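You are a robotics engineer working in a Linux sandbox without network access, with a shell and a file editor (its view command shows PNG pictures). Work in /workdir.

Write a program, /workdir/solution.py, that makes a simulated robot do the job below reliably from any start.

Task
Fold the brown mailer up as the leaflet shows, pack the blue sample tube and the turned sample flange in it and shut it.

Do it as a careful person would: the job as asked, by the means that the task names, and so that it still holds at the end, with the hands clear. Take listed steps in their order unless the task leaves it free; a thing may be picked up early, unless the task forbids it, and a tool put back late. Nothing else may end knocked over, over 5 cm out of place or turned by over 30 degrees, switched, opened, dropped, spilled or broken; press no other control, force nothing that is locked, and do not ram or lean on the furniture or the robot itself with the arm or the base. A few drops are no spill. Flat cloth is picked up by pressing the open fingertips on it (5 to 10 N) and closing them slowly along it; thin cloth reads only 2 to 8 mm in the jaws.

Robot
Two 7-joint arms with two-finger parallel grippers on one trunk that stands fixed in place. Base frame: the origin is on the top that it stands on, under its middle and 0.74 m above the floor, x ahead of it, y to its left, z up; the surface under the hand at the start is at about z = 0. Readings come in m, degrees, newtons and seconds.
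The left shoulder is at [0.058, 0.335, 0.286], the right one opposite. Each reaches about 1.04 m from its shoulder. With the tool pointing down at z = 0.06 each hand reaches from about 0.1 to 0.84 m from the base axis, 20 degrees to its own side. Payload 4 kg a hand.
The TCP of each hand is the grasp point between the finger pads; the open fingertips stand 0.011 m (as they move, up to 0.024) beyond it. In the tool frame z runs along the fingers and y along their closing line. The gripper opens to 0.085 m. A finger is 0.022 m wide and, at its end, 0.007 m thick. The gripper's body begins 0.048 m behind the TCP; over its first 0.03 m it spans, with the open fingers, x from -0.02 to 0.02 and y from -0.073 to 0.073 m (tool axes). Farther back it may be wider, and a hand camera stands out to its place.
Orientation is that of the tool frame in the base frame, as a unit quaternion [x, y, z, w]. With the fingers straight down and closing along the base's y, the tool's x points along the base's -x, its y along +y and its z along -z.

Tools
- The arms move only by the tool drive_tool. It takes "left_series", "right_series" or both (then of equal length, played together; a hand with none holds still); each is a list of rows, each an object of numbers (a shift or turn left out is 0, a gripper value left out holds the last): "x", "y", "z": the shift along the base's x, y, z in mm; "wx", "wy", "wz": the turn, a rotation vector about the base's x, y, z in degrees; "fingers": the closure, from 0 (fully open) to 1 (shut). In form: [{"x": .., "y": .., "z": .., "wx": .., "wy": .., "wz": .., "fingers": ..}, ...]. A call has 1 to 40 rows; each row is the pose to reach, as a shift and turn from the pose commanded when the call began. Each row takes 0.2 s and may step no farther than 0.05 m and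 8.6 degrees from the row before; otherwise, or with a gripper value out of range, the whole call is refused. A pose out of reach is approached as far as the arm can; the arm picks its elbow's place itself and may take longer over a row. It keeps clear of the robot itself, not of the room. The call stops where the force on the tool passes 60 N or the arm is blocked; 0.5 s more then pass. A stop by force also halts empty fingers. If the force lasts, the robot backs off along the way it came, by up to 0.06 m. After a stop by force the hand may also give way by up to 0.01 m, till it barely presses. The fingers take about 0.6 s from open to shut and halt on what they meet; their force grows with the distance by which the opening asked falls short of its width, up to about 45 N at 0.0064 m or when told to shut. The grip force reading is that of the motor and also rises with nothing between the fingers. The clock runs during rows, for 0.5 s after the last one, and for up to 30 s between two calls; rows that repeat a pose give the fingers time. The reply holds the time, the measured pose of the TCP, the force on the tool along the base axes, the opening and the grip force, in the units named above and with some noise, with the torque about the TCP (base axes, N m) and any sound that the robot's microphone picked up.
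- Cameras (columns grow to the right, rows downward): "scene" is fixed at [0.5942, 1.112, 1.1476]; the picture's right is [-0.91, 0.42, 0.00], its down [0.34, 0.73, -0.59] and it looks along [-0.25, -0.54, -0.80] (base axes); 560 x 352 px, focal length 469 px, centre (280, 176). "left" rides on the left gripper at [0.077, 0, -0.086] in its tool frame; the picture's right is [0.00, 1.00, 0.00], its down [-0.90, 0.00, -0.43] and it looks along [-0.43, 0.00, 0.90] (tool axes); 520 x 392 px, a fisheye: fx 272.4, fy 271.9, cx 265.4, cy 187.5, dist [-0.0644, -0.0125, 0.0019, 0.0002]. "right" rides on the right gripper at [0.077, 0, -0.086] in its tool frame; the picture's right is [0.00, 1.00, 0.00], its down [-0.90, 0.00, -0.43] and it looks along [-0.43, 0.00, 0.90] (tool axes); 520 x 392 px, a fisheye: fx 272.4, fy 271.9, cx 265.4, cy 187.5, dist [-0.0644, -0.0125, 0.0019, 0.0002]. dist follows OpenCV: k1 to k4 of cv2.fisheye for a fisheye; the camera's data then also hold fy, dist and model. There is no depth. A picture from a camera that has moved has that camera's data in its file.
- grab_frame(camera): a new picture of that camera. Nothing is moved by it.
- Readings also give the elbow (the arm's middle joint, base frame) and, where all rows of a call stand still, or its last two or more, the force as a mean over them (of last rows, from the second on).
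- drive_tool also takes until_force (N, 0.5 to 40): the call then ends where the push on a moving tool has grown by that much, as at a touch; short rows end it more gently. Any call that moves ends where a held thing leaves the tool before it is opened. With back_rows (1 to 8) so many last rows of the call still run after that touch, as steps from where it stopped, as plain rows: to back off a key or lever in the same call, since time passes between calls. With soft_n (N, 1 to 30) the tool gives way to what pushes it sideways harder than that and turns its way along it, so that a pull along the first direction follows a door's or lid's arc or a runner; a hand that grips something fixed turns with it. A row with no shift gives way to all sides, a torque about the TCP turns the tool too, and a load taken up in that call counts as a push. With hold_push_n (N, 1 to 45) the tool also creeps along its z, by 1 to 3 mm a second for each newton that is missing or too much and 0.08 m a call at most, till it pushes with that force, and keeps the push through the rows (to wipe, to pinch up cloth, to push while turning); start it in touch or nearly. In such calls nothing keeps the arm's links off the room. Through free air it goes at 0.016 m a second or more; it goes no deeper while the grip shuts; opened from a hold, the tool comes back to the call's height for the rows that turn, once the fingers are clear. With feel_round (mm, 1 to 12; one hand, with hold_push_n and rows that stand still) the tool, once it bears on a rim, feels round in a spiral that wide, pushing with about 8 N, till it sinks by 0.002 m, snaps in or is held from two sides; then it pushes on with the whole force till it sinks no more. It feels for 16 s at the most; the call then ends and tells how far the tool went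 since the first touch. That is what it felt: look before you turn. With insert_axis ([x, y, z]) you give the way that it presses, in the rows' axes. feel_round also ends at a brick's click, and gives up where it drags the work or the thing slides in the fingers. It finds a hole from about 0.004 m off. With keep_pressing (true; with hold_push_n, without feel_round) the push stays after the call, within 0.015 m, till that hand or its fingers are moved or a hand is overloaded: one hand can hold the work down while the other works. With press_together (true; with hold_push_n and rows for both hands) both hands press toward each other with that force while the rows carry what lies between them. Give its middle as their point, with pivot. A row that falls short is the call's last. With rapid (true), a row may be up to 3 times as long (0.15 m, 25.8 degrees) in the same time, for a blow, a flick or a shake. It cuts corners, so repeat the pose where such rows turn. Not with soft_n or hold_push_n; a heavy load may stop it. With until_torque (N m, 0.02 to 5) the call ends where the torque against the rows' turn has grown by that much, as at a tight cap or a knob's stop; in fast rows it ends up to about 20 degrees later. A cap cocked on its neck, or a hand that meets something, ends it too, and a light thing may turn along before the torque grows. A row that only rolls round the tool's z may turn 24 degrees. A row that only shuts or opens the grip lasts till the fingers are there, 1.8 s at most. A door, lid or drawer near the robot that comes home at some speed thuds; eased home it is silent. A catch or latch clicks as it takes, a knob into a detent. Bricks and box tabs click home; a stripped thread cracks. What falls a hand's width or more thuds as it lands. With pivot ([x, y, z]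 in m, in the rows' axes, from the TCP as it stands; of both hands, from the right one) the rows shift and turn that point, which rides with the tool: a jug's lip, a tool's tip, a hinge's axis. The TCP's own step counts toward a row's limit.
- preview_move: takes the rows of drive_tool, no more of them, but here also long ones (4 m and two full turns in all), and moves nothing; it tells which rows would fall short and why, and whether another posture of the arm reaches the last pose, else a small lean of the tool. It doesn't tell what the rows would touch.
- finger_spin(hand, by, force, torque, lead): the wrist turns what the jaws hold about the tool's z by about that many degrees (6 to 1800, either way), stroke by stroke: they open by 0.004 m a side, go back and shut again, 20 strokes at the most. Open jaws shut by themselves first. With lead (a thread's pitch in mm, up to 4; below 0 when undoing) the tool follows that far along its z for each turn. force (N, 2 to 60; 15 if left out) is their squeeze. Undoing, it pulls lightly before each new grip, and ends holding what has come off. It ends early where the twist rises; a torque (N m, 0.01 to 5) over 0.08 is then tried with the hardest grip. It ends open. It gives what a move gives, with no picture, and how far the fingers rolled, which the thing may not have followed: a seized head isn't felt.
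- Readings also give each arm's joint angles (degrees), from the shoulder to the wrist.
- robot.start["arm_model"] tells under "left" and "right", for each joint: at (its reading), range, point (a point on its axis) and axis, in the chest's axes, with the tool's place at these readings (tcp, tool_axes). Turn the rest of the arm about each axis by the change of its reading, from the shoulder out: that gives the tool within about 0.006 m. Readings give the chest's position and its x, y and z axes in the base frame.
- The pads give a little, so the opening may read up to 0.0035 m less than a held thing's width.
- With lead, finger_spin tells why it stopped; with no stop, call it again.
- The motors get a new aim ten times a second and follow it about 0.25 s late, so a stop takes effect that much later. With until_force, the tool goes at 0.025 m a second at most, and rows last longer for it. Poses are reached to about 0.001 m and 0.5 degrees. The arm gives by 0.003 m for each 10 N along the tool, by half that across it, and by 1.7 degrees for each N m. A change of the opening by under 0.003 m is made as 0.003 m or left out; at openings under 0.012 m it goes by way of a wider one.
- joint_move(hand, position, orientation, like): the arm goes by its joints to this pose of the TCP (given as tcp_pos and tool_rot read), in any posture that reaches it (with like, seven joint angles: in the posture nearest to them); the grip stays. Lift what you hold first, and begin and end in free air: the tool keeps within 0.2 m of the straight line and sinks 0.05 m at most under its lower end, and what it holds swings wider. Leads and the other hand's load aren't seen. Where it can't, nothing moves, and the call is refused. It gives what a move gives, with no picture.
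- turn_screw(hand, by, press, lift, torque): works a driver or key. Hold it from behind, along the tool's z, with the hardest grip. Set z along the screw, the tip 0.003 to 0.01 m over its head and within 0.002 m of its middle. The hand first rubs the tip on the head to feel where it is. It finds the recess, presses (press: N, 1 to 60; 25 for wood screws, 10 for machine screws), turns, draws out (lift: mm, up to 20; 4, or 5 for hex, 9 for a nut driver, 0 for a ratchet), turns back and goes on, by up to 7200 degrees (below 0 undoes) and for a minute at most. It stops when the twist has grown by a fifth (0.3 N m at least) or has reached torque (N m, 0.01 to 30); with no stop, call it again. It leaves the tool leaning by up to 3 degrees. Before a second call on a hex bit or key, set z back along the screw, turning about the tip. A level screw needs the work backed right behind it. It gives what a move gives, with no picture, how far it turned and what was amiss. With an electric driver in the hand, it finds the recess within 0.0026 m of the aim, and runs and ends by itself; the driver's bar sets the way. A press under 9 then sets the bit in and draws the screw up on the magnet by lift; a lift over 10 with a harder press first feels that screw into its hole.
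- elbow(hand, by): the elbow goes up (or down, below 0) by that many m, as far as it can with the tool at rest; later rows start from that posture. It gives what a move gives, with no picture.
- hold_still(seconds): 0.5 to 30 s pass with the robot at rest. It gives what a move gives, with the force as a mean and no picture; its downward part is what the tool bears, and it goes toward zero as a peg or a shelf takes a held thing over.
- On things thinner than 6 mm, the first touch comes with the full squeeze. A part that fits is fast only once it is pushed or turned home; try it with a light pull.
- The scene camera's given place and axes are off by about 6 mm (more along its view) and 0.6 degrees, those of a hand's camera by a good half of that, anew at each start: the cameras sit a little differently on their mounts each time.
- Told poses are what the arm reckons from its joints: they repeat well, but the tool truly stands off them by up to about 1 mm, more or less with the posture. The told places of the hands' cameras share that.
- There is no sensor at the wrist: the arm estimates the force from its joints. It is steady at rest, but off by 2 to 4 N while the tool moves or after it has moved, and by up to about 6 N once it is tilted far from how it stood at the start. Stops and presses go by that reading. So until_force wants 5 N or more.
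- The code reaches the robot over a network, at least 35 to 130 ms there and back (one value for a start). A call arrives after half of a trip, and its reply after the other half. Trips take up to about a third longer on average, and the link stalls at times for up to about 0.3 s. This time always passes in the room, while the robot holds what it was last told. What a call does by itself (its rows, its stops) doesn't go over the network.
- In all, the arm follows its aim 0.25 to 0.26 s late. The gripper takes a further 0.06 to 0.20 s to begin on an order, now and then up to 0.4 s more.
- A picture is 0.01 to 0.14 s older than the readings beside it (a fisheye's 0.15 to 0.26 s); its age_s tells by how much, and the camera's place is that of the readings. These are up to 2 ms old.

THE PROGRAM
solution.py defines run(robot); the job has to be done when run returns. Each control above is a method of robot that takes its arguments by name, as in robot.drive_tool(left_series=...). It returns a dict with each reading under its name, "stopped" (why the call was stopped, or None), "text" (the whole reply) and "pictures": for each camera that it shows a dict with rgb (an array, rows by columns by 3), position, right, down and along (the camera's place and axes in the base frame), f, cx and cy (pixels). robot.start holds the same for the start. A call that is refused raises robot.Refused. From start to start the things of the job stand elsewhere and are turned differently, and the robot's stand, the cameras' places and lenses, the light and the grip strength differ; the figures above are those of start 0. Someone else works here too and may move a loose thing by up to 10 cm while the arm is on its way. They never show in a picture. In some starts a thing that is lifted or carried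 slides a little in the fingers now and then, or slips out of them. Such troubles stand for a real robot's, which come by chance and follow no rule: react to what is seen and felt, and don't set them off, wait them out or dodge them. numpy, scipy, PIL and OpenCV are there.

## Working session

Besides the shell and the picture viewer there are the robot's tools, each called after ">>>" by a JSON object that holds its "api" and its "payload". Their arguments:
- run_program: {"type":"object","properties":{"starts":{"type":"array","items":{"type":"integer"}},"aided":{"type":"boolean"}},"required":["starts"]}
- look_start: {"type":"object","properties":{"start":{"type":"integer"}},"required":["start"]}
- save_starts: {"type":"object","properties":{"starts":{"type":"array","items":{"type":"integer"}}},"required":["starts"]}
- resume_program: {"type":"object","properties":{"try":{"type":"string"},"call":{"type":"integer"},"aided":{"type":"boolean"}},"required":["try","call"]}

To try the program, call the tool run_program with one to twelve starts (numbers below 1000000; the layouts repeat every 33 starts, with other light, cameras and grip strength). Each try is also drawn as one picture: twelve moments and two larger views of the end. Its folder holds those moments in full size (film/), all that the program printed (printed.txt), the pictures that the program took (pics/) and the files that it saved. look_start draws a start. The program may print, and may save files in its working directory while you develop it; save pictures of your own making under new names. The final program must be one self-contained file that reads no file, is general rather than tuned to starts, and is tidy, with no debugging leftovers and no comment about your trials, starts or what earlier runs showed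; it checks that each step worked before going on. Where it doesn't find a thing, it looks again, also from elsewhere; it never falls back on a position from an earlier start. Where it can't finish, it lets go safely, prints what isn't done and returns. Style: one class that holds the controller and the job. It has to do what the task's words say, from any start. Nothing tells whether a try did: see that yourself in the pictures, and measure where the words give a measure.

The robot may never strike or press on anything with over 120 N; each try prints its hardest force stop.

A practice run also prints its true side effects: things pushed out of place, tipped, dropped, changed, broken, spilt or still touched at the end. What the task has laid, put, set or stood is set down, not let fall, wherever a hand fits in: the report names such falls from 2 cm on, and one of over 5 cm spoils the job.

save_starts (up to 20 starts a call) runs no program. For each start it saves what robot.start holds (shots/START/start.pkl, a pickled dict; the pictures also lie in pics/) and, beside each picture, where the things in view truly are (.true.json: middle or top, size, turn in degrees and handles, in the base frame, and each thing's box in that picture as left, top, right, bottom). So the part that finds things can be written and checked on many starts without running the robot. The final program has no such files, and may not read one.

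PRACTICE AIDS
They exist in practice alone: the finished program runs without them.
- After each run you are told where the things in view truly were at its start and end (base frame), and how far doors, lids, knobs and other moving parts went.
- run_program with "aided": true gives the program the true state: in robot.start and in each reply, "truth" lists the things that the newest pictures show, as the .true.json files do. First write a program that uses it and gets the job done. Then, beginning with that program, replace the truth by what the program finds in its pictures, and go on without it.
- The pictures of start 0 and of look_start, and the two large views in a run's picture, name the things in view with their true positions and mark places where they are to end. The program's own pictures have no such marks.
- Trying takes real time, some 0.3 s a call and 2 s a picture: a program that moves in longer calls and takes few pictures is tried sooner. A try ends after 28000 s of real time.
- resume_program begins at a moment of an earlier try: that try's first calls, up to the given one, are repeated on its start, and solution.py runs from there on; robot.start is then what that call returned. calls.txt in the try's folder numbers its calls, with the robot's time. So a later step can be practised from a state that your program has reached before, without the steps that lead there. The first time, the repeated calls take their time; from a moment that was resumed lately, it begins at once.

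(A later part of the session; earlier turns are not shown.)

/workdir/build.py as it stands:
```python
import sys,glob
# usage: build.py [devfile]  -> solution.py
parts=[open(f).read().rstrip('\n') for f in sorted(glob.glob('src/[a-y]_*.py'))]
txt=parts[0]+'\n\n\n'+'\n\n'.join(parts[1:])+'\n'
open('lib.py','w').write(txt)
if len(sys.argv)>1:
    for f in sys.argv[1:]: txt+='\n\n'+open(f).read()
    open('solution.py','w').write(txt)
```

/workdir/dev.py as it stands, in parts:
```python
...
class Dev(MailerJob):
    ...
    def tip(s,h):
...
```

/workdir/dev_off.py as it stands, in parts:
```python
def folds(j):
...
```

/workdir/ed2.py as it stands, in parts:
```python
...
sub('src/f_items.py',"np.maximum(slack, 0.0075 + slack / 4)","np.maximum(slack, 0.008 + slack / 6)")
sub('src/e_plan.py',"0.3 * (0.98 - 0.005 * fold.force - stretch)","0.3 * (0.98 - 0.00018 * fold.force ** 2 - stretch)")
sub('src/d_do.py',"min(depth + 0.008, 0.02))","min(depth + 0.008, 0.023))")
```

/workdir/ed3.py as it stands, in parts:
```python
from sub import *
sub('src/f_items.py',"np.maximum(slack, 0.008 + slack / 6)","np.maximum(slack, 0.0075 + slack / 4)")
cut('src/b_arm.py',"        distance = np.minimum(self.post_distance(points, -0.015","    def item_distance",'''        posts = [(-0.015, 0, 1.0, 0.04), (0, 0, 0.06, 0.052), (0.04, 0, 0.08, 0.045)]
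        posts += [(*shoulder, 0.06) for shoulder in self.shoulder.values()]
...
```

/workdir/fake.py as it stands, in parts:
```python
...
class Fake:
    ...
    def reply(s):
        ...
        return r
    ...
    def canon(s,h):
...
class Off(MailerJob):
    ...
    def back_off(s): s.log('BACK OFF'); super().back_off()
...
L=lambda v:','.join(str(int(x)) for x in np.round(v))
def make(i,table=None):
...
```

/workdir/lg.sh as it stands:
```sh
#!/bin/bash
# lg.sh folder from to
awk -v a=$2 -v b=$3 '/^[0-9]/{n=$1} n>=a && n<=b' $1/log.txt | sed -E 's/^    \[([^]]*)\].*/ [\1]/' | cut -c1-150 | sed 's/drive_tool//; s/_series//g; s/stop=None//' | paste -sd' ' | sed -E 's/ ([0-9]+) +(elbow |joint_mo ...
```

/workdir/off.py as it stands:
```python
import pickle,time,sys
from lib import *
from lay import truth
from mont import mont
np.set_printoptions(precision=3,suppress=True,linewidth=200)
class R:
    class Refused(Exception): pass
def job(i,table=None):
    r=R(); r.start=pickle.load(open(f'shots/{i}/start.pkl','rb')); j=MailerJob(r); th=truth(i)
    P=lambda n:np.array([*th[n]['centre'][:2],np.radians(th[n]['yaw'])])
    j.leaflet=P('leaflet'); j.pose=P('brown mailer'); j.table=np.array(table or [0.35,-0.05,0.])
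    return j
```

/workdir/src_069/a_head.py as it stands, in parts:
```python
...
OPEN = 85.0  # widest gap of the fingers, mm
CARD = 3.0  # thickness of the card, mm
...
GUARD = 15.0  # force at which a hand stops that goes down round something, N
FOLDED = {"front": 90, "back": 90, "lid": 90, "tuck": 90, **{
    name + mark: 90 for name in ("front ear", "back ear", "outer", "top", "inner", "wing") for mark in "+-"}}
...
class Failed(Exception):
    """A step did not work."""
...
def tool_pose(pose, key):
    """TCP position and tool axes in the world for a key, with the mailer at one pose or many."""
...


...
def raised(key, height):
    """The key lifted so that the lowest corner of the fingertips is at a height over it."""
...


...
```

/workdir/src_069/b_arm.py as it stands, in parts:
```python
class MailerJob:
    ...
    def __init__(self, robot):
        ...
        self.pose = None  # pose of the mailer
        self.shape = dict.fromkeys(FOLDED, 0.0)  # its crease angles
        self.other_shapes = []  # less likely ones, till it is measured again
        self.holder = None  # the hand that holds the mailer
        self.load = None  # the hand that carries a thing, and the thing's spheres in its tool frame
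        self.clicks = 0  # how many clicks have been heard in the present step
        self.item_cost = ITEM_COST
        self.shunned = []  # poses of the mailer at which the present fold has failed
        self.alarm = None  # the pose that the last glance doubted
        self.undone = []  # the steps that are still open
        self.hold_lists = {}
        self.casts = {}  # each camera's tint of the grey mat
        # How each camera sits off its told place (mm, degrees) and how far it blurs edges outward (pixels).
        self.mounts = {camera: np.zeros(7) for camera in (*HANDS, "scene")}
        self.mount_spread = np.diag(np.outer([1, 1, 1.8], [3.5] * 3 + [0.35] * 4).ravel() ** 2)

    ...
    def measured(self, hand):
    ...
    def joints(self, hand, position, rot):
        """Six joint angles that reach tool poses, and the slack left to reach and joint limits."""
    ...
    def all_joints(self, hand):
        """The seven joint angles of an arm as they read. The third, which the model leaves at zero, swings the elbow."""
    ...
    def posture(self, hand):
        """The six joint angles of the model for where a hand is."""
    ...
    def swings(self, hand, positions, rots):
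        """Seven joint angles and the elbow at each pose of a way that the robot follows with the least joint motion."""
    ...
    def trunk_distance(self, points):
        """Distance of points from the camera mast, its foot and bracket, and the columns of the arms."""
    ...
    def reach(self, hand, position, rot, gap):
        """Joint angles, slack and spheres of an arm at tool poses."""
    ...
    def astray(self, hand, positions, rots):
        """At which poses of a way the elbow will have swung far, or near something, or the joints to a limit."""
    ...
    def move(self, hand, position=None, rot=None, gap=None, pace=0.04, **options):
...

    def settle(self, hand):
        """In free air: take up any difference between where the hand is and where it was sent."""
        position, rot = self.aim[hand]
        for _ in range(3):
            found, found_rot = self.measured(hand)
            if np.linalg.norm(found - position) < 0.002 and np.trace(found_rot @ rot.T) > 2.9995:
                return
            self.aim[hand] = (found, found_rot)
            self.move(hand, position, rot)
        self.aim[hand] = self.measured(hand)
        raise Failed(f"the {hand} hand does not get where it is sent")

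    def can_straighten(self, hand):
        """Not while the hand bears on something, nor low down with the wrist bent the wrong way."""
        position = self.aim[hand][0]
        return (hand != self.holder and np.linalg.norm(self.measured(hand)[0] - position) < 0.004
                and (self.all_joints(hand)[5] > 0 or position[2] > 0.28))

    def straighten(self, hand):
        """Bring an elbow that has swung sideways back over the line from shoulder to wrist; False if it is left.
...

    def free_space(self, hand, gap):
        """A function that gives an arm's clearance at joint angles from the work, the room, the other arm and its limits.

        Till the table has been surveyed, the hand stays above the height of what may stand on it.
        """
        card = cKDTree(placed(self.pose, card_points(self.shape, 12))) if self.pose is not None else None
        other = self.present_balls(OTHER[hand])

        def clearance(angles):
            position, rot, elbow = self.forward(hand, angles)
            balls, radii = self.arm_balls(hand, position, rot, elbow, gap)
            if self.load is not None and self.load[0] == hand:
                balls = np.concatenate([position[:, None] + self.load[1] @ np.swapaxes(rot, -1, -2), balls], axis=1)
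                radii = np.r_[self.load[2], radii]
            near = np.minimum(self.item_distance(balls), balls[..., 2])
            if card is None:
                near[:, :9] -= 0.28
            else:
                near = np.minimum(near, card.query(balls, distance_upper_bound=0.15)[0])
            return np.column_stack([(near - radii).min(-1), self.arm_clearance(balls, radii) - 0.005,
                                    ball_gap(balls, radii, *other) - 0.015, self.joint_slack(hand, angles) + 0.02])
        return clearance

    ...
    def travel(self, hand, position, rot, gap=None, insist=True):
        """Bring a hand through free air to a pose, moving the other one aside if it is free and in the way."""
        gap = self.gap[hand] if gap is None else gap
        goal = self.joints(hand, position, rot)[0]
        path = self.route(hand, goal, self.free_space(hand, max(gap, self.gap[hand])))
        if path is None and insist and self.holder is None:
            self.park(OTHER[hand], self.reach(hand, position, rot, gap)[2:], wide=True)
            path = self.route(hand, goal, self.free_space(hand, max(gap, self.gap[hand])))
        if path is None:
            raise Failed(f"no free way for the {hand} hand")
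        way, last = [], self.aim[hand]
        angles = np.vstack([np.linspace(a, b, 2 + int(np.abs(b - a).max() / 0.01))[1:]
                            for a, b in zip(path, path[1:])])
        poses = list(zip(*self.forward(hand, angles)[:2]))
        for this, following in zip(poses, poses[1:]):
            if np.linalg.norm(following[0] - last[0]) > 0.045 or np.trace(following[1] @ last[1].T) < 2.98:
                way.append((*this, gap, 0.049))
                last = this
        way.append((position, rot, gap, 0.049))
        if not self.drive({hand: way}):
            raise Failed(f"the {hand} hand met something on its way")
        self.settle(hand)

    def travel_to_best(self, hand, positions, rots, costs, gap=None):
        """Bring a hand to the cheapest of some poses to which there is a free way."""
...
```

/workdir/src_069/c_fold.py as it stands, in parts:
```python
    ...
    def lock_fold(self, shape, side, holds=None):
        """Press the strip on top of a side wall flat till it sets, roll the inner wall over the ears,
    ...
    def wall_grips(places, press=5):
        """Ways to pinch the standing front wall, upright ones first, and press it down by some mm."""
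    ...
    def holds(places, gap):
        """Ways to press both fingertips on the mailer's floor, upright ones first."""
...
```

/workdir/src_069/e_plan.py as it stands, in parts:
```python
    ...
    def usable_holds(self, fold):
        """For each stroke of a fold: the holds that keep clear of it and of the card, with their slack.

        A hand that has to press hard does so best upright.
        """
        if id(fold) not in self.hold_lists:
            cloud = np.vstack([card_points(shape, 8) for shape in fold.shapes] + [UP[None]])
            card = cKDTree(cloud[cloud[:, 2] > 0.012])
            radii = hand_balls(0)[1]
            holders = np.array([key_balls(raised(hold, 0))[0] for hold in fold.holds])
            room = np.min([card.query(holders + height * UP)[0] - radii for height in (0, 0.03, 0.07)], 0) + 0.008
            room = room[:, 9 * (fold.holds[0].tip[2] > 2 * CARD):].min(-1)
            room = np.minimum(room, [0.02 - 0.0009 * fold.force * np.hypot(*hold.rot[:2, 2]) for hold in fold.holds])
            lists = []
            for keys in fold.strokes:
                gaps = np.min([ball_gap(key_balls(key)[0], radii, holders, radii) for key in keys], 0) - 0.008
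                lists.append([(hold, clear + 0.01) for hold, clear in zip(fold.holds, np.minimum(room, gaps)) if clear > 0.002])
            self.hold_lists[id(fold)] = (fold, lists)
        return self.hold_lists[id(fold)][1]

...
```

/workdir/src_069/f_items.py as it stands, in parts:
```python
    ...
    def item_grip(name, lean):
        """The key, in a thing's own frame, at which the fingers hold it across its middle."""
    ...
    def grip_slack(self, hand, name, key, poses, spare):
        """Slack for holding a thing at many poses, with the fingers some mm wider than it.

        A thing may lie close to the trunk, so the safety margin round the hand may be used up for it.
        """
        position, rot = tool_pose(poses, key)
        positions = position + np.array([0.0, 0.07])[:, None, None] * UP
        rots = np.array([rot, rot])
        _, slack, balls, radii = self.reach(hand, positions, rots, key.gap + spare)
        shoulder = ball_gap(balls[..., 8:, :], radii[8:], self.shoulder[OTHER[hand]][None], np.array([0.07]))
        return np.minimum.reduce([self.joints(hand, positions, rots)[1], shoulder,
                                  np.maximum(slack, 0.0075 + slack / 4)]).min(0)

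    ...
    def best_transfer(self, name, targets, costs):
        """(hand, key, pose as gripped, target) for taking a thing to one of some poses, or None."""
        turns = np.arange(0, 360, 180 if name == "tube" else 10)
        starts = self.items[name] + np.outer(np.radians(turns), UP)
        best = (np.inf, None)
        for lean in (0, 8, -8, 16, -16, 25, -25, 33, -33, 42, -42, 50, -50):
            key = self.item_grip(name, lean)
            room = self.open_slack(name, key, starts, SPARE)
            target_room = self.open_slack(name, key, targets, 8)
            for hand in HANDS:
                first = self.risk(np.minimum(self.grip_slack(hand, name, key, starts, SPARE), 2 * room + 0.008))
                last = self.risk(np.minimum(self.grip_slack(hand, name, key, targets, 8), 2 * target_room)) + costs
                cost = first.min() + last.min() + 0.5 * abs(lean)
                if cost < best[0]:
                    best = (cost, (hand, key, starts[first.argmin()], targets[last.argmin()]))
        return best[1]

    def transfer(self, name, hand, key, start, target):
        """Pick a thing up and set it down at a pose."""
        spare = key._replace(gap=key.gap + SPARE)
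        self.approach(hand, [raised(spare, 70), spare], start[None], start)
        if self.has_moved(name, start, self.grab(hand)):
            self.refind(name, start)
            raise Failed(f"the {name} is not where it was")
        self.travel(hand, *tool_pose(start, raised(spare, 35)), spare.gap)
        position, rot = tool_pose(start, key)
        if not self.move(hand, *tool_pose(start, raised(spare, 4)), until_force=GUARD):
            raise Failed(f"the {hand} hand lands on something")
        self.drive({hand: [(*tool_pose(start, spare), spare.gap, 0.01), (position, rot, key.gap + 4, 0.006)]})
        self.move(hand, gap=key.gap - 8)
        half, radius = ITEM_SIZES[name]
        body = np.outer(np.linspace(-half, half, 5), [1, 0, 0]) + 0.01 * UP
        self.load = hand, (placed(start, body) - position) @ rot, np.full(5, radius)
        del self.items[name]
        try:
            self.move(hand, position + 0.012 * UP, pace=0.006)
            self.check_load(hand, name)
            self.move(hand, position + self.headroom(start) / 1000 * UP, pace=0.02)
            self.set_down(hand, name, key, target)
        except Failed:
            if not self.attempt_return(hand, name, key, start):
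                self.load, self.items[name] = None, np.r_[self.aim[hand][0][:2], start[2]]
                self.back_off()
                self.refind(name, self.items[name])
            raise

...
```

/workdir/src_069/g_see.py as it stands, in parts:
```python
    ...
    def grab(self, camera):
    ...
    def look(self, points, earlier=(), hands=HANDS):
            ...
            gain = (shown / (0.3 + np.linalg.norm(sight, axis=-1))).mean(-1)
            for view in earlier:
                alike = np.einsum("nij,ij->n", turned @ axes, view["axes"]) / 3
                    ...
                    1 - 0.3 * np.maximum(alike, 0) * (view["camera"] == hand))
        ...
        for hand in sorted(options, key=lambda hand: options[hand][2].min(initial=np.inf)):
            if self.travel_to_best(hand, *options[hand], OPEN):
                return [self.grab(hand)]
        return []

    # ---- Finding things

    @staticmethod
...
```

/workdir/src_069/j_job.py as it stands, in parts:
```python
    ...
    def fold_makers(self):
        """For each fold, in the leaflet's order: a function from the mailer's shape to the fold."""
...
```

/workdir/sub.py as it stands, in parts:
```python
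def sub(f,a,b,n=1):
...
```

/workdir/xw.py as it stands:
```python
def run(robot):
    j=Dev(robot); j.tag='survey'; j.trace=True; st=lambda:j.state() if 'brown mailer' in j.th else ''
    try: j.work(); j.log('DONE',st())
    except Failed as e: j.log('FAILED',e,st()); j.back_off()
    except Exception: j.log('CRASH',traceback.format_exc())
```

```bash
cd /workdir && bash lg.sh runs/069_start23 776 822 | sed -E 's/ r tip.*//' | cut -c1-110; grep -h "TROUBLE\|BACK WALL" runs/069_start18/steps.txt | cut -c1-150;  bash lg.sh runs/069_start18 166 178 | cut -c1-190
```

```text
776 joint_move t1472.0 [] [0.304 -0.248 0.002 90.0 t0]
777 joint_move t1473.6 [] [0.304 -0.248 0.002 90.0 t0]
779 t1477.0 [right, 2]
780 t1477.8 [right, 1]
781 t1479.9 [right, 5]
782 t1480.9 [right, 2]
783 t1485.8 [left, 21] l tip 237,12,117 z-36,2,-93 F-1,2,-1 op0.0 ff17 q27,21,-21,125,-21,22,-6
784 t1487.1 [left, 3] l tip 243,-3,122 z-42,1,-91 F1,1,-3 op0.0 ff18 q23,20,-20,126,-34,21,-10
785 joint_move t1488.8 []
787 t1490.7 [left, 4] l tip 236,-4,28 z-50,0,-87 F0,2,0 op0.0 ff17 q-2,52,-55,133,-61,-18,29
788 t1492.1 [left, 4] l tip 182,-3,26 z-49,0,-87 F2,1,-1 op0.0 ff16 q7,52,-53,127,-68,-18,31
789 t1493.7 [left, 4] l tip 156,-2,36 z-47,0,-88 F0,-1,-1 op0.0 ff17 q17,46,-44,122,-83,-11,39
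790 t1495.3 [left, 4] l tip 135,-2,49 z-37,1,-93 F0,0,-3 op0.0 ff16 q18,49,-54,113,-114,-27,67
791 t1496.7 [left, 4] l tip 119,-2,58 z-24,0,-97 F2,1,1 op0.0 ff17 q23,52,-57,102,-124,-43,74
792 t1498.5 [left, 6] l tip 112,-1,73 z-14,1,-99 F1,-1,1 op0.0 ff17 q27,53,-58,94,-129,-55,78
793 t1500.0 [left, 4] l tip 106,-2,71 z-7,0,-100 F5,0,2 op0.0 ff17 q31,54,-57,89,-130,-61,80
794 t1501.6 [left, 5] l tip 97,-2,71 z1,0,-100 F6,-1,4 op0.0 ff17 q36,57,-56,81,-131,-68,81
795 t1502.8 [left, 3] l tip 93,-2,66 z0,-1,-100 F5,-1,9 op0.0 ff11 q36,57,-56,81,-131,-67,81
796 t1503.8 [left, 2] l tip 93,-2,64 z0,-1,-100 F3,-1,11 op0.0 ff17 q36,57,-56,81,-131,-67,81
797 t1504.6 [left, 1] l tip 93,-2,64 z0,-1,-100 F4,0,15 op0.0 ff18 q36,58,-56,81,-131,-67,81
798 t1505.5 [left, 1] l tip 93,-2,64 z0,-1,-100 F6,1,21 op0.0 ff18 q36,58,-56,81,-131,-67,81
799 hold_still t1513.1 []
800 t1514.9 [left, 6] l tip 98,-1,74 z0,0,-100 F0,-1,1 op0.0 ff17 q35,56,-56,82,-131,-68,81
801 t1516.4 [left, 4] l tip 130,-2,91 z-17,0,-99 F0,0,-2 op0.0 ff17 q23,50,-61,98,-129,-53,78
802 t1517.8 [left, 4] l tip 183,-2,98 z-34,0,-94 F0,1,-1 op0.0 ff17 q8,44,-64,116,-123,-34,76
803 t1518.8 [left, 2] l tip 200,-3,124 z-44,1,-90 F0,0,0 op52.8 ff0 q-2,41,-68,121,-124,-27,79
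804 t1520.0 [left, 3] l tip 195,-3,72 z-45,1,-89 F1,0,-2 op52.8 ff0 q8,42,-52,124,-111,-14,68
805 t1522.3 [left, 6] l tip 140,-1,72 z-51,1,-86 F-1,3,-1 op55.6 ff0 q17,42,-44,120,-105,-8,60
806 t1523.8 [left, 4] l tip 113,-1,68 z-50,0,-87 F1,1,-2 op55.6 ff0 q20,45,-46,116,-107,-13,60
807 t1525.7 [left, 4] l tip 95,-2,60 z-49,1,-87 F1,2,-2 op58.8 ff0 q22,48,-47,113,-108,-15,61
808 t1526.9 [left, 3] l tip 86,-1,52 z-38,1,-93 F1,1,-1 op53.3 ff1 q24,52,-53,105,-117,-30,69
809 t1527.9 [left, 2] l tip 86,-2,46 z-26,1,-97 F0,-1,4 op47.6 ff1 q27,54,-54,98,-123,-42,74
810 t1529.5 [left, 2] l tip 87,-2,36 z-15,0,-99 F-3,0,1 op41.1 ff1 q31,57,-54,92,-126,-51,77
811 t1530.7 [left, 3] l tip 90,-1,24 z-6,0,-100 F0,0,2 op35.1 ff1 q34,59,-53,87,-128,-57,79
812 t1531.7 [left, 2] l tip 93,-2,16 z-1,0,-100 F0,1,1 op28.9 ff0 q37,61,-52,84,-128,-61,80
813 t1532.7 [left, 2] l tip 93,0,17 z-1,0,-100 F-4,0,-1 op23.9 ff11 q36,60,-52,84,-128,-61,80
814 t1534.0 [left, 3] l tip 99,0,20 z0,0,-100 F-1,2,-3 op10.9 ff10 q36,60,-52,85,-129,-61,80
815 t1536.6 [left, 10] l tip 100,-1,8 z0,0,-100 F4,-1,9 op9.1 ff8 q36,61,-52,85,-128,-60,79
816 t1537.6 [left, 2] l tip 100,-2,12 z0,0,-100 F0,0,-2 op80.9 ff0 q36,62,-51,85,-127,-59,78
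817 t1539.1 [left, 4] l tip 101,-2,91 z0,0,-100 F1,-1,-2 op80.9 ff0 q35,55,-55,83,-133,-67,82
818 t1540.1 [left, 2] l tip 101,-2,85 z0,0,-100 F2,0,-3 op0.0 ff16 q35,55,-55,82,-134,-68,83
819 t1541.2 [left, 2] l tip 101,-2,70 z0,0,-100 F1,-1,-2 op0.0 ff15 q35,56,-55,83,-132,-66,82
820 t1542.8 [left, 5] l tip 99,-2,65 z-1,0,-100 F4,3,17 op0.0 ff11 q35,56,-54,83,-132,-65,82
821 t1543.6 [left, 1] l tip 99,-2,65 z-1,0,-100 F4,3,21 op0.0 ff12 q35,56,-54,83,-132,-65,82
822 hold_still t1551.2 []
140 t259 BACK WALL right [ 0.308  0.356 -3.134] slack 0.014 k 0,284,68 hold 0,-25,3 0,-95,-31 0,31,-95
175 t324 TROUBLE the right hand was stopped in a fold stopped in row 3 (left hand): the force on the tool passed its limit at 60 N (the readings are f
186 t339 BACK WALL right [ 0.31   0.376 -3.125] slack 0.008 k 0,199,218 hold 0,-25,3 0,-95,-31 0,31,-95
166 t311.9 [right, 5] l tip 0,-27,5 z0,30,-95 F-1,0,17 op45.4 ff3 q-36,35,-6,136,-34,22,-26 r tip 3,264,196 z-1,-50,-86 F0,-1,1 op0.0 ff18 q75,18,38,116,-55,43,-90 [0.309 0.354 0.002 -179.0 
167 t313.5 [right, 4] l tip 0,-27,5 z0,30,-95 F-1,0,17 op45.4 ff4 q-36,35,-6,136,-34,22,-26 r tip 3,265,110 z-1,-50,-87 F0,-2,2 op0.0 ff18 q68,28,32,122,-77,37,-66 [0.309 0.354 0.002 -179.0 
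168 t315.2 [right, 6] l tip 0,-27,5 z0,30,-95 F-1,1,17 op45.4 ff3 q-36,35,-6,136,-34,22,-26 r tip 3,204,25 z-1,-50,-87 F0,-2,2 op0.0 ff18 q69,43,26,116,-96,35,-55 [0.309 0.354 0.002 -179.0 t
169 t317.0 [right, 6] l tip 0,-27,5 z0,30,-95 F-1,0,17 op45.4 ff4 q-36,35,-6,136,-34,22,-26 r tip 3,138,20 z-1,-50,-87 F0,-1,0 op0.0 ff18 q72,47,24,106,-89,32,-69 [0.309 0.354 0.002 -179.0 t
170 t318.6 [right, 5] l tip 0,-27,5 z0,30,-95 F-1,1,17 op45.4 ff3 q-36,35,-6,136,-34,22,-26 r tip 2,98,31 z-1,-50,-86 F-1,0,1 op0.0 ff18 q76,49,27,99,-82,34,-81 [0.309 0.354 0.002 -179.0 t0]
171 t319.5 [right, 2] l tip 0,-27,5 z0,30,-95 F-1,0,17 op45.4 ff4 q-36,35,-6,136,-34,22,-26 r tip 2,85,40 z-1,-50,-86 F0,-1,1 op0.0 ff18 q77,49,28,96,-79,34,-86 [0.309 0.354 0.002 -179.0 t0]
172 t320.5 [right, 2] l tip 0,-27,5 z0,30,-95 F-1,0,17 op45.4 ff3 q-36,35,-6,136,-34,22,-26 r tip 1,70,44 z-1,-50,-87 F0,1,1 op0.0 ff12 q78,50,29,93,-76,36,-90 [0.309 0.354 0.002 -179.0 t0]
173 t321.7 [right, 3] l tip 0,-27,5 z0,30,-95 F-1,0,17 op45.4 ff3 q-36,35,-6,136,-34,22,-26 r tip 1,50,40 z0,-50,-87 F0,2,0 op0.0 ff13 q79,52,29,89,-74,36,-94 [0.309 0.354 0.002 -179.0 t0]
174 t322.6 [right, 2] l tip 0,-27,5 z0,31,-95 F-1,-1,16 op45.4 ff4 q-37,35,-6,136,-34,22,-26 r tip 1,39,34 z0,-50,-86 F3,9,6 op0.0 ff12 q79,53,29,87,-74,36,-96 [0.309 0.355 0.002 -179.0 t0]
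175 t323.7 [right, 3] stop=stopped in row 3 left hand: the force on the tool passed its limit at 60 N the readings are from a l tip 0,-19,6 z0,31,-95 F0,-2,3 op43.2 ff0 q-37,35,-6,136,-34,22
176 joint_move t325.3 [] [0.311 0.368 0.002 -179.0 t0]
177 joint_move t326.9 [] [0.311 0.370 0.002 -178.0 t0]
178 t329.0 [right, 8] r tip 4,105,133 z-2,-51,-86 F0,0,0 op0.0 ff18 q62,37,5,93,-40,29,-118 [0.311 0.370 0.002 -178.0 t0]
```

```bash
cd /workdir && export OMP_NUM_THREADS=1; python build.py >/dev/null; grep -n -A3 "^78[4-8] " runs/069_start23/log.txt | cut -c1-120 | grep -v "^\S*    \[" | head -20; cat > t31.py <<'E'
from fake import *
j=make(23); j.pose=np.array([0.304,-0.249,-4.703]); r=j.robot
shape={**dict.fromkeys(FOLDED,0.),'front':88,'back':88,'outer+':44,'top+':15,'inner+':6}
f=j.lock_fold(shape,1,j.wall_grips((-40,)))
keys=f.strokes[0]
for k in keys[:14]:
    p,R=tool_pose(j.pose,k); a,s=j.joints('left',p,R); print(L(k.tip),L(np.degrees(a)),'%.3f'%s)
p,R=tool_pose(j.pose,keys[0]); r.cmd['left']=(p,R); j.aim['left']=(p,R); r.canon('left'); j.reading=r.reply(); print(L(j.reading['left_joint angles']))
p1,R1=tool_pose(j.pose,keys[1]); P=np.linspace(p,p1,5)[1:]; RR=np.array([R1]*4)
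A,E=j.swings('left',P,RR); print(np.degrees(A).round()); print(j.astray('left',P,RR))
E
python t31.py
```

```text
1962:784 drive_tool t1487.1 [('left_series', 3)] stop=None
1963-    l tip 243,-3,122 z-42,1,-91 F1,1,-3 op0.0 ff18 q23,20,-20,126,-34,21,-10
1964-    r tip -40,-59,33 z0,3,-100 F-1,3,12 op2.9 ff16 q8,28,1,129,-2,24,-95
1966:785 joint_move t1488.8 [] stop=None
1967-    r tip -40,-59,33 z0,3,-100 F0,3,12 op2.9 ff17 q8,28,1,129,-2,24,-95
1969:787 drive_tool t1490.7 [('left_series', 4)] stop=None
1970-    l tip 236,-4,28 z-50,0,-87 F0,2,0 op0.0 ff17 q-2,52,-55,133,-61,-18,29
1971-    r tip -41,-59,32 z0,3,-100 F-1,3,12 op2.9 ff17 q8,28,1,130,-2,24,-95
1973:788 drive_tool t1492.1 [('left_series', 4)] stop=None
1974-    l tip 182,-3,26 z-49,0,-87 F2,1,-1 op0.0 ff16 q7,52,-53,127,-68,-18,31
1975-    r tip -41,-59,32 z0,3,-100 F0,3,12 op2.9 ff17 q8,28,1,129,-2,24,-95
242,-2,122 -39,19,127,-49,26,4 0.061
237,-2,28 -36,36,135,-110,25,72 0.051
183,-2,26 -43,38,128,-109,22,62 0.044
157,-2,36 -48,36,123,-93,18,41 0.023
135,-2,49 -53,35,115,-47,18,-10 0.020
119,-2,58 -57,37,104,-16,29,-45 0.077
112,-2,73 -60,38,96,-6,40,-56 0.136
104,-2,71 -62,40,90,-3,47,-60 0.170
92,-2,70 -63,44,82,0,54,-64 0.164
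90,-2,62 -63,45,82,0,53,-64 0.164
92,-2,58 -63,45,83,0,52,-64 0.167
96,-2,74 -63,43,83,0,54,-64 0.167
128,-2,91 -58,34,100,-8,38,-52 0.127
183,-2,97 -49,26,117,-32,24,-22 0.054
39,19,0,127,-49,26,4
[[ -25.   23.  -13.  132.  -72.   19.   31.]
 [ -21.   28.  -19.  133.  -86.   15.   46.]
 [ -20.   33.  -20.  134. -106.   13.   68.]
 [ -26.   36.  -13.  135. -117.   18.   80.]]
[False False False False]
```

```bash
cd /workdir && export OMP_NUM_THREADS=1; grep "transfer flange" runs/069_start13/steps.txt | head -3;  cat > t32.py <<'E'
from fake import *
j=make(13)
for lean,yaw,h in ((25,5.749,27),(25,5.749,0),(50,5.404,0),(50,np.radians(300),0),(42,np.radians(300),0)):
    key=j.item_grip('flange',lean); key=key._replace(gap=74,tip=key.tip+[0,0,h]); p,R=tool_pose(np.array([0.003,-0.095,yaw]),key)
    a,s,b,r=j.reach('left',p,R,74); d=j.trunk_distance(b[:-3])-r[:-3]
    print(lean,yaw,h,np.degrees(a).round(),[(int(i),int(d[i]*1000),L(b[i]*1000)) for i in np.argsort(d)[:4]])
E
python t32.py; grep -v "^[0-9]* t[0-9]*       " runs/069_start10/steps.txt | sed -n 1,40p | grep -A3 "FRONT WALL" | cut -c1-140
```

```text
825 t1487 transfer flange left -42,0,-91 [ 0.005 -0.096  5.749] [ 0.289 -0.093 -3.525]
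844 t1510 transfer flange left -42,0,-91 [ 0.003 -0.095  5.749] [ 0.287 -0.094 -3.517]
861 t1530 transfer flange left -42,0,-91 [ 0.003 -0.095  5.749] [ 0.286 -0.094 -3.52 ]
25 5.749 27 [-83.  46.  96. -24.  56. -36.] [(6, -4, '43,-59,78'), (4, 1, '24,-60,43'), (5, 2, '32,-61,60'), (20, 3, '95,28,577')]
25 5.749 0 [-83.  49.  97. -25.  53. -34.] [(6, -4, '43,-59,51'), (7, 0, '53,-65,77'), (4, 1, '24,-60,16'), (20, 2, '97,13,561')]
50 5.404 0 [-81.  69.  66. -23.  91. -21.] [(13, -7, '156,-279,219'), (12, 1, '132,-250,187'), (15, 6, '94,-242,94'), (4, 12, '34,-68,17')]
50 5.235987755982989 0 [-84.  71.  60. -19.  96. -18.] [(13, -47, '123,-302,219'), (12, -31, '104,-270,187'), (15, -12, '68,-255,94'), (11, -8, '85,-237,155')]
42 5.235987755982989 0 [-85.  65.  69. -17.  86. -18.] [(13, -43, '108,-276,250'), (12, -17, '91,-248,214'), (15, -2, '62,-245,117'), (20, 5, '90,-49,467')]
103 t192 FRONT WALL left [ 0.325  0.354 -3.195] slack 0.015 k -30,-142,30 hold 0,35,3 0,97,-26 0,-26,-97
139 t245   at -2,2,-2 f=16 | err 0,0,0  sh1.00 v36-39
139 t245 FRONT WALL left [ 0.327  0.352 -3.225] slack 0.016 k -30,-142,30 hold 0,35,3 0,97,-26 0,-26,-97
175 t300   at 0,-2,0 f=89 fe-=-25 fe+=-25 | err 0,1,0  sh0.98 v42-45
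175 t300 lead [ 0.34   0.344 -3.142]
190 t326   at 0,0,0  | err 0,0,0  sh0.99 v47-49
```

```bash
cd /workdir && export OMP_NUM_THREADS=1; cat > t33.py <<'E'
from fake import *
j=make(0); folds=[]
for m in j.fold_makers(): folds.append(m(folds[-1].shapes[-1] if folds else j.shape))
for f in folds:
    c=np.array([c for h,c in j.usable_holds(f)[0]])
    print(f.name,len(f.holds),len(c),np.histogram(c,[0.012,0.014,0.016,0.018,0.02,0.025,0.031])[0])
E
python t33.py; grep -h "BACK EAR\|SIDE WALL-" runs/06[59]_start*/steps.txt | awk '{print $3,$4,$(NF-6),$(NF-2),$(NF-1),$NF}' | sort | uniq -c | sort -k4 | head -50
```

```text
front wall 190 25 [ 2 14  1  3  5  0]
handle 120 62 [ 0 43  1  0 18  0]
back wall 9 3 [0 0 0 3 0 0]
front ear+ 20 11 [ 0  0  0  0  1 10]
front ear- 20 11 [ 0  0  0  0  1 10]
back ear+ 120 84 [10  9 15 17 17 16]
back ear- 120 84 [10 10 15 17 18 14]
side wall- 120 58 [ 8  6 11 16 14  3]
inner wall- 8 4 [0 0 0 0 0 4]
side wall+ 20 12 [0 0 0 4 5 3]
inner wall+ 20 11 [ 0  0  0  0  0 11]
wing+ 8 8 [0 0 0 0 0 8]
wing- 8 8 [0 0 0 0 0 8]
tuck flap 20 8 [0 1 0 0 0 7]
lid 8 6 [0 0 1 0 5 0]
      1 SIDE WALL- 0.011 45,-5,3 97,0,-26 -26,0,-97
      1 BACK EAR+ 0.012 -35,-5,3 -84,-48,-26 22,13,-97
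      2 BACK EAR+ 0.015 -35,-5,3 -48,84,-26 13,-22,-97
      1 BACK EAR- 0.015 35,-5,3 97,0,-26 -26,0,-97
      1 SIDE WALL- 0.018 45,-5,3 97,0,-26 -26,0,-97
      1 SIDE WALL- 0.019 45,-5,3 97,0,-26 -26,0,-97
      1 BACK EAR+ 0.020 -35,-5,3 50,87,0 0,0,-100
      1 BACK EAR+ 0.021 -35,-5,3 0,-97,26 0,-26,-97
      1 BACK EAR- 0.021 35,-5,3 -48,-84,-26 13,22,-97
      1 SIDE WALL- 0.022 45,-5,3 48,-84,-26 -13,22,-97
      1 SIDE WALL- 0.023 45,-5,3 97,0,-26 -26,0,-97
      2 SIDE WALL- 0.023 62,-5,3 87,-50,0 0,0,-100
      3 BACK EAR- 0.024 35,-5,3 -48,-84,-26 13,22,-97
      1 SIDE WALL- 0.024 45,-5,3 -84,-48,26 -22,-13,-97
      1 SIDE WALL- 0.024 45,-5,3 48,-84,-26 -13,22,-97
      1 SIDE WALL- 0.024 45,-5,3 84,48,-26 -22,-13,-97
      1 SIDE WALL- 0.024 45,-5,3 97,0,-26 -26,0,-97
      2 SIDE WALL- 0.024 62,-5,3 87,-50,0 0,0,-100
      1 BACK EAR+ 0.025 -35,-5,3 -48,-84,-26 13,22,-97
      1 BACK EAR+ 0.025 -35,-5,3 -87,50,0 0,0,-100
      1 BACK EAR+ 0.025 -35,-5,3 48,-84,26 13,-22,-97
      2 BACK EAR- 0.025 35,-5,3 -84,-48,26 -22,-13,-97
      1 SIDE WALL- 0.025 62,-5,3 87,-50,0 0,0,-100
      1 BACK EAR+ 0.026 -35,-5,3 0,100,0 0,0,-100
      1 BACK EAR- 0.026 35,-5,3 50,87,0 0,0,-100
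      1 BACK EAR+ 0.028 -55,-5,3 50,87,0 0,0,-100
      2 BACK EAR+ 0.030 -35,-5,3 0,100,0 0,0,-100
      3 BACK EAR- 0.030 35,-5,3 50,87,0 0,0,-100
      1 BACK EAR- 0.030 35,-5,3 87,50,0 0,0,-100
```

```bash
cd /workdir && cat > ed4.py <<'E'
from sub import *
sub('src/e_plan.py',"""for height in (0, 0.03, 0.07)], 0) + 0.008
            room = room[:, 9 * (fold.holds[0].tip[2] > 2 * CARD):].min(-1)
""","""for height in (0, 0.03, 0.07)], 0)
            room = (room + np.minimum(room, 0) + 0.008)[:, 9 * (fold.holds[0].tip[2] > 2 * CARD):].min(-1)
""")
sub('src/f_items.py',"np.maximum(slack, 0.0075 + slack / 4)","np.maximum(slack, 0.009 + slack / 2)")
sub('src/f_items.py',"""                if cost < best[0]:
""","""                if cost < best[0] and (hand, round(abs(key.rot[2, 0]), 2)) not in self.barred:
""")
sub('src/f_items.py',"""        if not self.move(hand, *tool_pose(start, raised(spare, 4)), until_force=GUARD):
            raise Failed(f"the {hand} hand lands on something")
""","""        if not self.move(hand, *tool_pose(start, raised(spare, 4)), until_force=GUARD) or not self.arrived(hand):
            self.barred.add((hand, round(abs(key.rot[2, 0]), 2)))
            raise Failed(f"the {hand} hand does not get down round the {name}")
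        self.barred = set()
""")
sub('src/b_arm.py',"""        self.alarm = None""","""        self.barred = set()  # the hands and their leans with which a thing could not be reached
        self.alarm = None""")
sub('src/b_arm.py','''    def settle(self, hand):''','''    def arrived(self, hand):
        return np.linalg.norm(self.measured(hand)[0] - self.aim[hand][0]) < 0.004

    def settle(self, hand):''')
sub('src/b_arm.py','''        position = self.aim[hand][0]
        return (hand != self.holder and np.linalg.norm(self.measured(hand)[0] - position) < 0.004
                and (self.all_joints(hand)[5] > 0 or position[2] > 0.28))
''','''        return hand != self.holder and self.arrived(hand) and (self.all_joints(hand)[5] > 0 or self.aim[hand][0][2] > 0.28)
''')
sub('src/b_arm.py','''        goal = self.joints(hand, position, rot)[0]
        path = self.route''','''        goal = self.joints(hand, position, rot)[0]
        if self.all_joints(hand)[5] < 0:
            self.rise(hand)
        path = self.route''')
sub('src/b_arm.py','''    def free_space(self, hand, gap):''','''    def rise(self, hand):
        """Lift a hand, if nothing is above it, to where the arm can be given its usual posture."""
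        position, rot = self.aim[hand]
        way = np.linspace(position, np.maximum(position, [-9, -9, 0.33]), 8)
        room = self.free_space(hand, self.gap[hand])(self.joints(hand, way, np.array([rot] * len(way)))[0])[:, :3]
        if (room >= np.minimum(room[0] - 0.002, 0.005)).all() and self.move(hand, way[-1]):
            self.straighten(hand)

    def free_space(self, hand, gap):''')
sub('src/g_see.py','''            if self.travel_to_best(hand, *options[hand], OPEN):
                return [self.grab(hand)]
''','''            try:
                if self.travel_to_best(hand, *options[hand], OPEN):
                    return [self.grab(hand)]
            except Failed:
                self.back_off()
''')
E
python ed4.py; export OMP_NUM_THREADS=1; python build.py >/dev/null; python t33.py | sed -n '1,3p;6,8p;15p'; for i in 13 17; do python fake.py $i > /tmp/f$i.txt 2>&1 & done; wait; grep -h "set\|RESULT" /tmp/f13.txt /tmp/f17.txt; grep -h "LID\|lead\|transfer\|refind\|TUCK\| at " runs/069_start7/steps.txt | tail -14 | cut -c1-150
```

```text
front wall 190 25 [ 2 14  1  3  5  0]
handle 120 62 [ 0 43  1  0 18  0]
back wall 9 3 [0 0 0 3 0 0]
back ear+ 120 74 [ 9  2 13 17 17 16]
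back ear- 120 72 [ 8  1 14 17 18 14]
side wall- 120 48 [ 4  5  6 16 14  3]
lid 8 6 [0 0 1 0 5 0]
t2 c32 set tube left [-0.276 -0.    -0.961] [0.29  0.605 0.   ]  318,350,0 -21
t972 c75 set tube left [-0. -0. -1.] [ 0.28  -0.171 -2.531] in 28,0,0 -35
t1003 c82 set flange left [ 0.545 -0.    -0.839] [ 0.11  -0.145  2.618]  62,-169,0 -100
t1028 c83 set flange left [ 0.276 -0.    -0.961] [ 0.276 -0.114 -3.491] in -24,-24,0 -90
RESULT 13 OK t1106 cpu83 rss 256 jm 56 []
t124 c45 set flange right [-0.766 -0.    -0.643] [0.091 0.56  5.236]  354,457,0 -114
t1075 c66 set tube left [-0.423 -0.    -0.906] [0.349 0.239 6.021] in -28,0,0 -145
t1107 c67 set flange left [-0.276 -0.    -0.961] [0.329 0.294 0.698] in 28,-20,0 -90
RESULT 17 OK t1190 cpu67 rss 255 jm 64 []
718 t1305 lead [ 0.292  0.124 -7.505]
734 t1327   at 0,-1,0  | err 0,-1,0  sh0.85 v137-139
734 t1327 TUCK FLAP left [ 0.29   0.124 -7.505] slack 0.030 k 0,156,244 hold 65,-60,34 88,2,-47 -47,3,-88
766 t1382   at 2,-1,2 lid=-35 tuck=56 | err 0,0,0  sh0.86 v142-145
766 t1382 lead [ 0.322  0.124 -7.505]
782 t1410   at -1,0,0  | err 1,-1,0  sh0.86 v147-149
782 t1410 transfer tube right -28,0,-96 [ 0.188  0.31  -1.498] [ 0.33   0.098 -3.751]
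806 t1448   refind tube [ 0.332  0.097 -3.764] err 2,-2,-1
812 t1458   at -1,1,0  | err 0,0,0  sh0.90 v153-155
812 t1458 transfer flange left -42,0,-91 [0.086 0.545 0.524] [ 0.337  0.152 -9.08 ]
834 t1496   refind flange [ 0.338  0.153 -9.08 ] err 0,0,0
840 t1504   at 0,0,0  | err 0,0,0  sh0.88 v159-161
840 t1504 LID left [ 0.321  0.125 -7.506] slack 0.021 k 0,121,208 hold 103,-8,60 87,0,-50 -50,0,-87
884 t1570   at -2,1,0 lid=91 tuck=88 w-=89 w+=89 | err 1,0,0  sh0.94 v164-167
```

View /workdir/runs/069_start7/film.png

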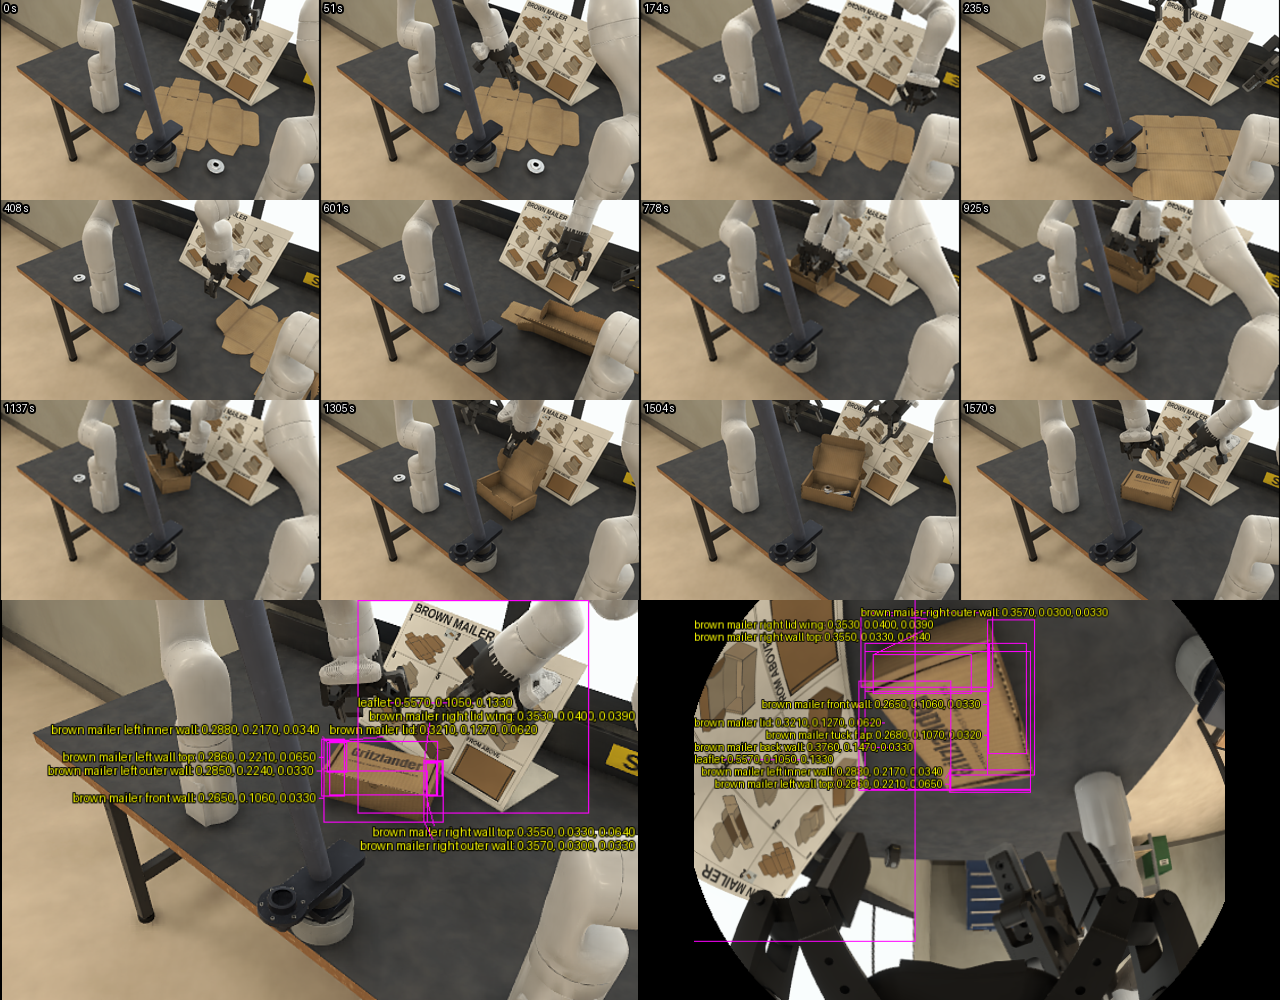

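```bash
cd /workdir && export OMP_NUM_THREADS=1; python build.py dev.py xr.py xw.py; (python sim.py 23 0.15 2>&1 | tail -3) & python sim.py 3 2>&1 | tail -2; wait; cp -r src src_070
```

```text
t1210 lid err 0,0,1
RESULT 3 t1272 cpu105 rss 362 [] {} ['28,1,0', '-31,24,0']
The lid is not folded yet.
t2022 lid err 0,0,-2
RESULT 23 t2087 cpu234 rss 361 [] {} ['89,-6,0', '29,-17,0']
```

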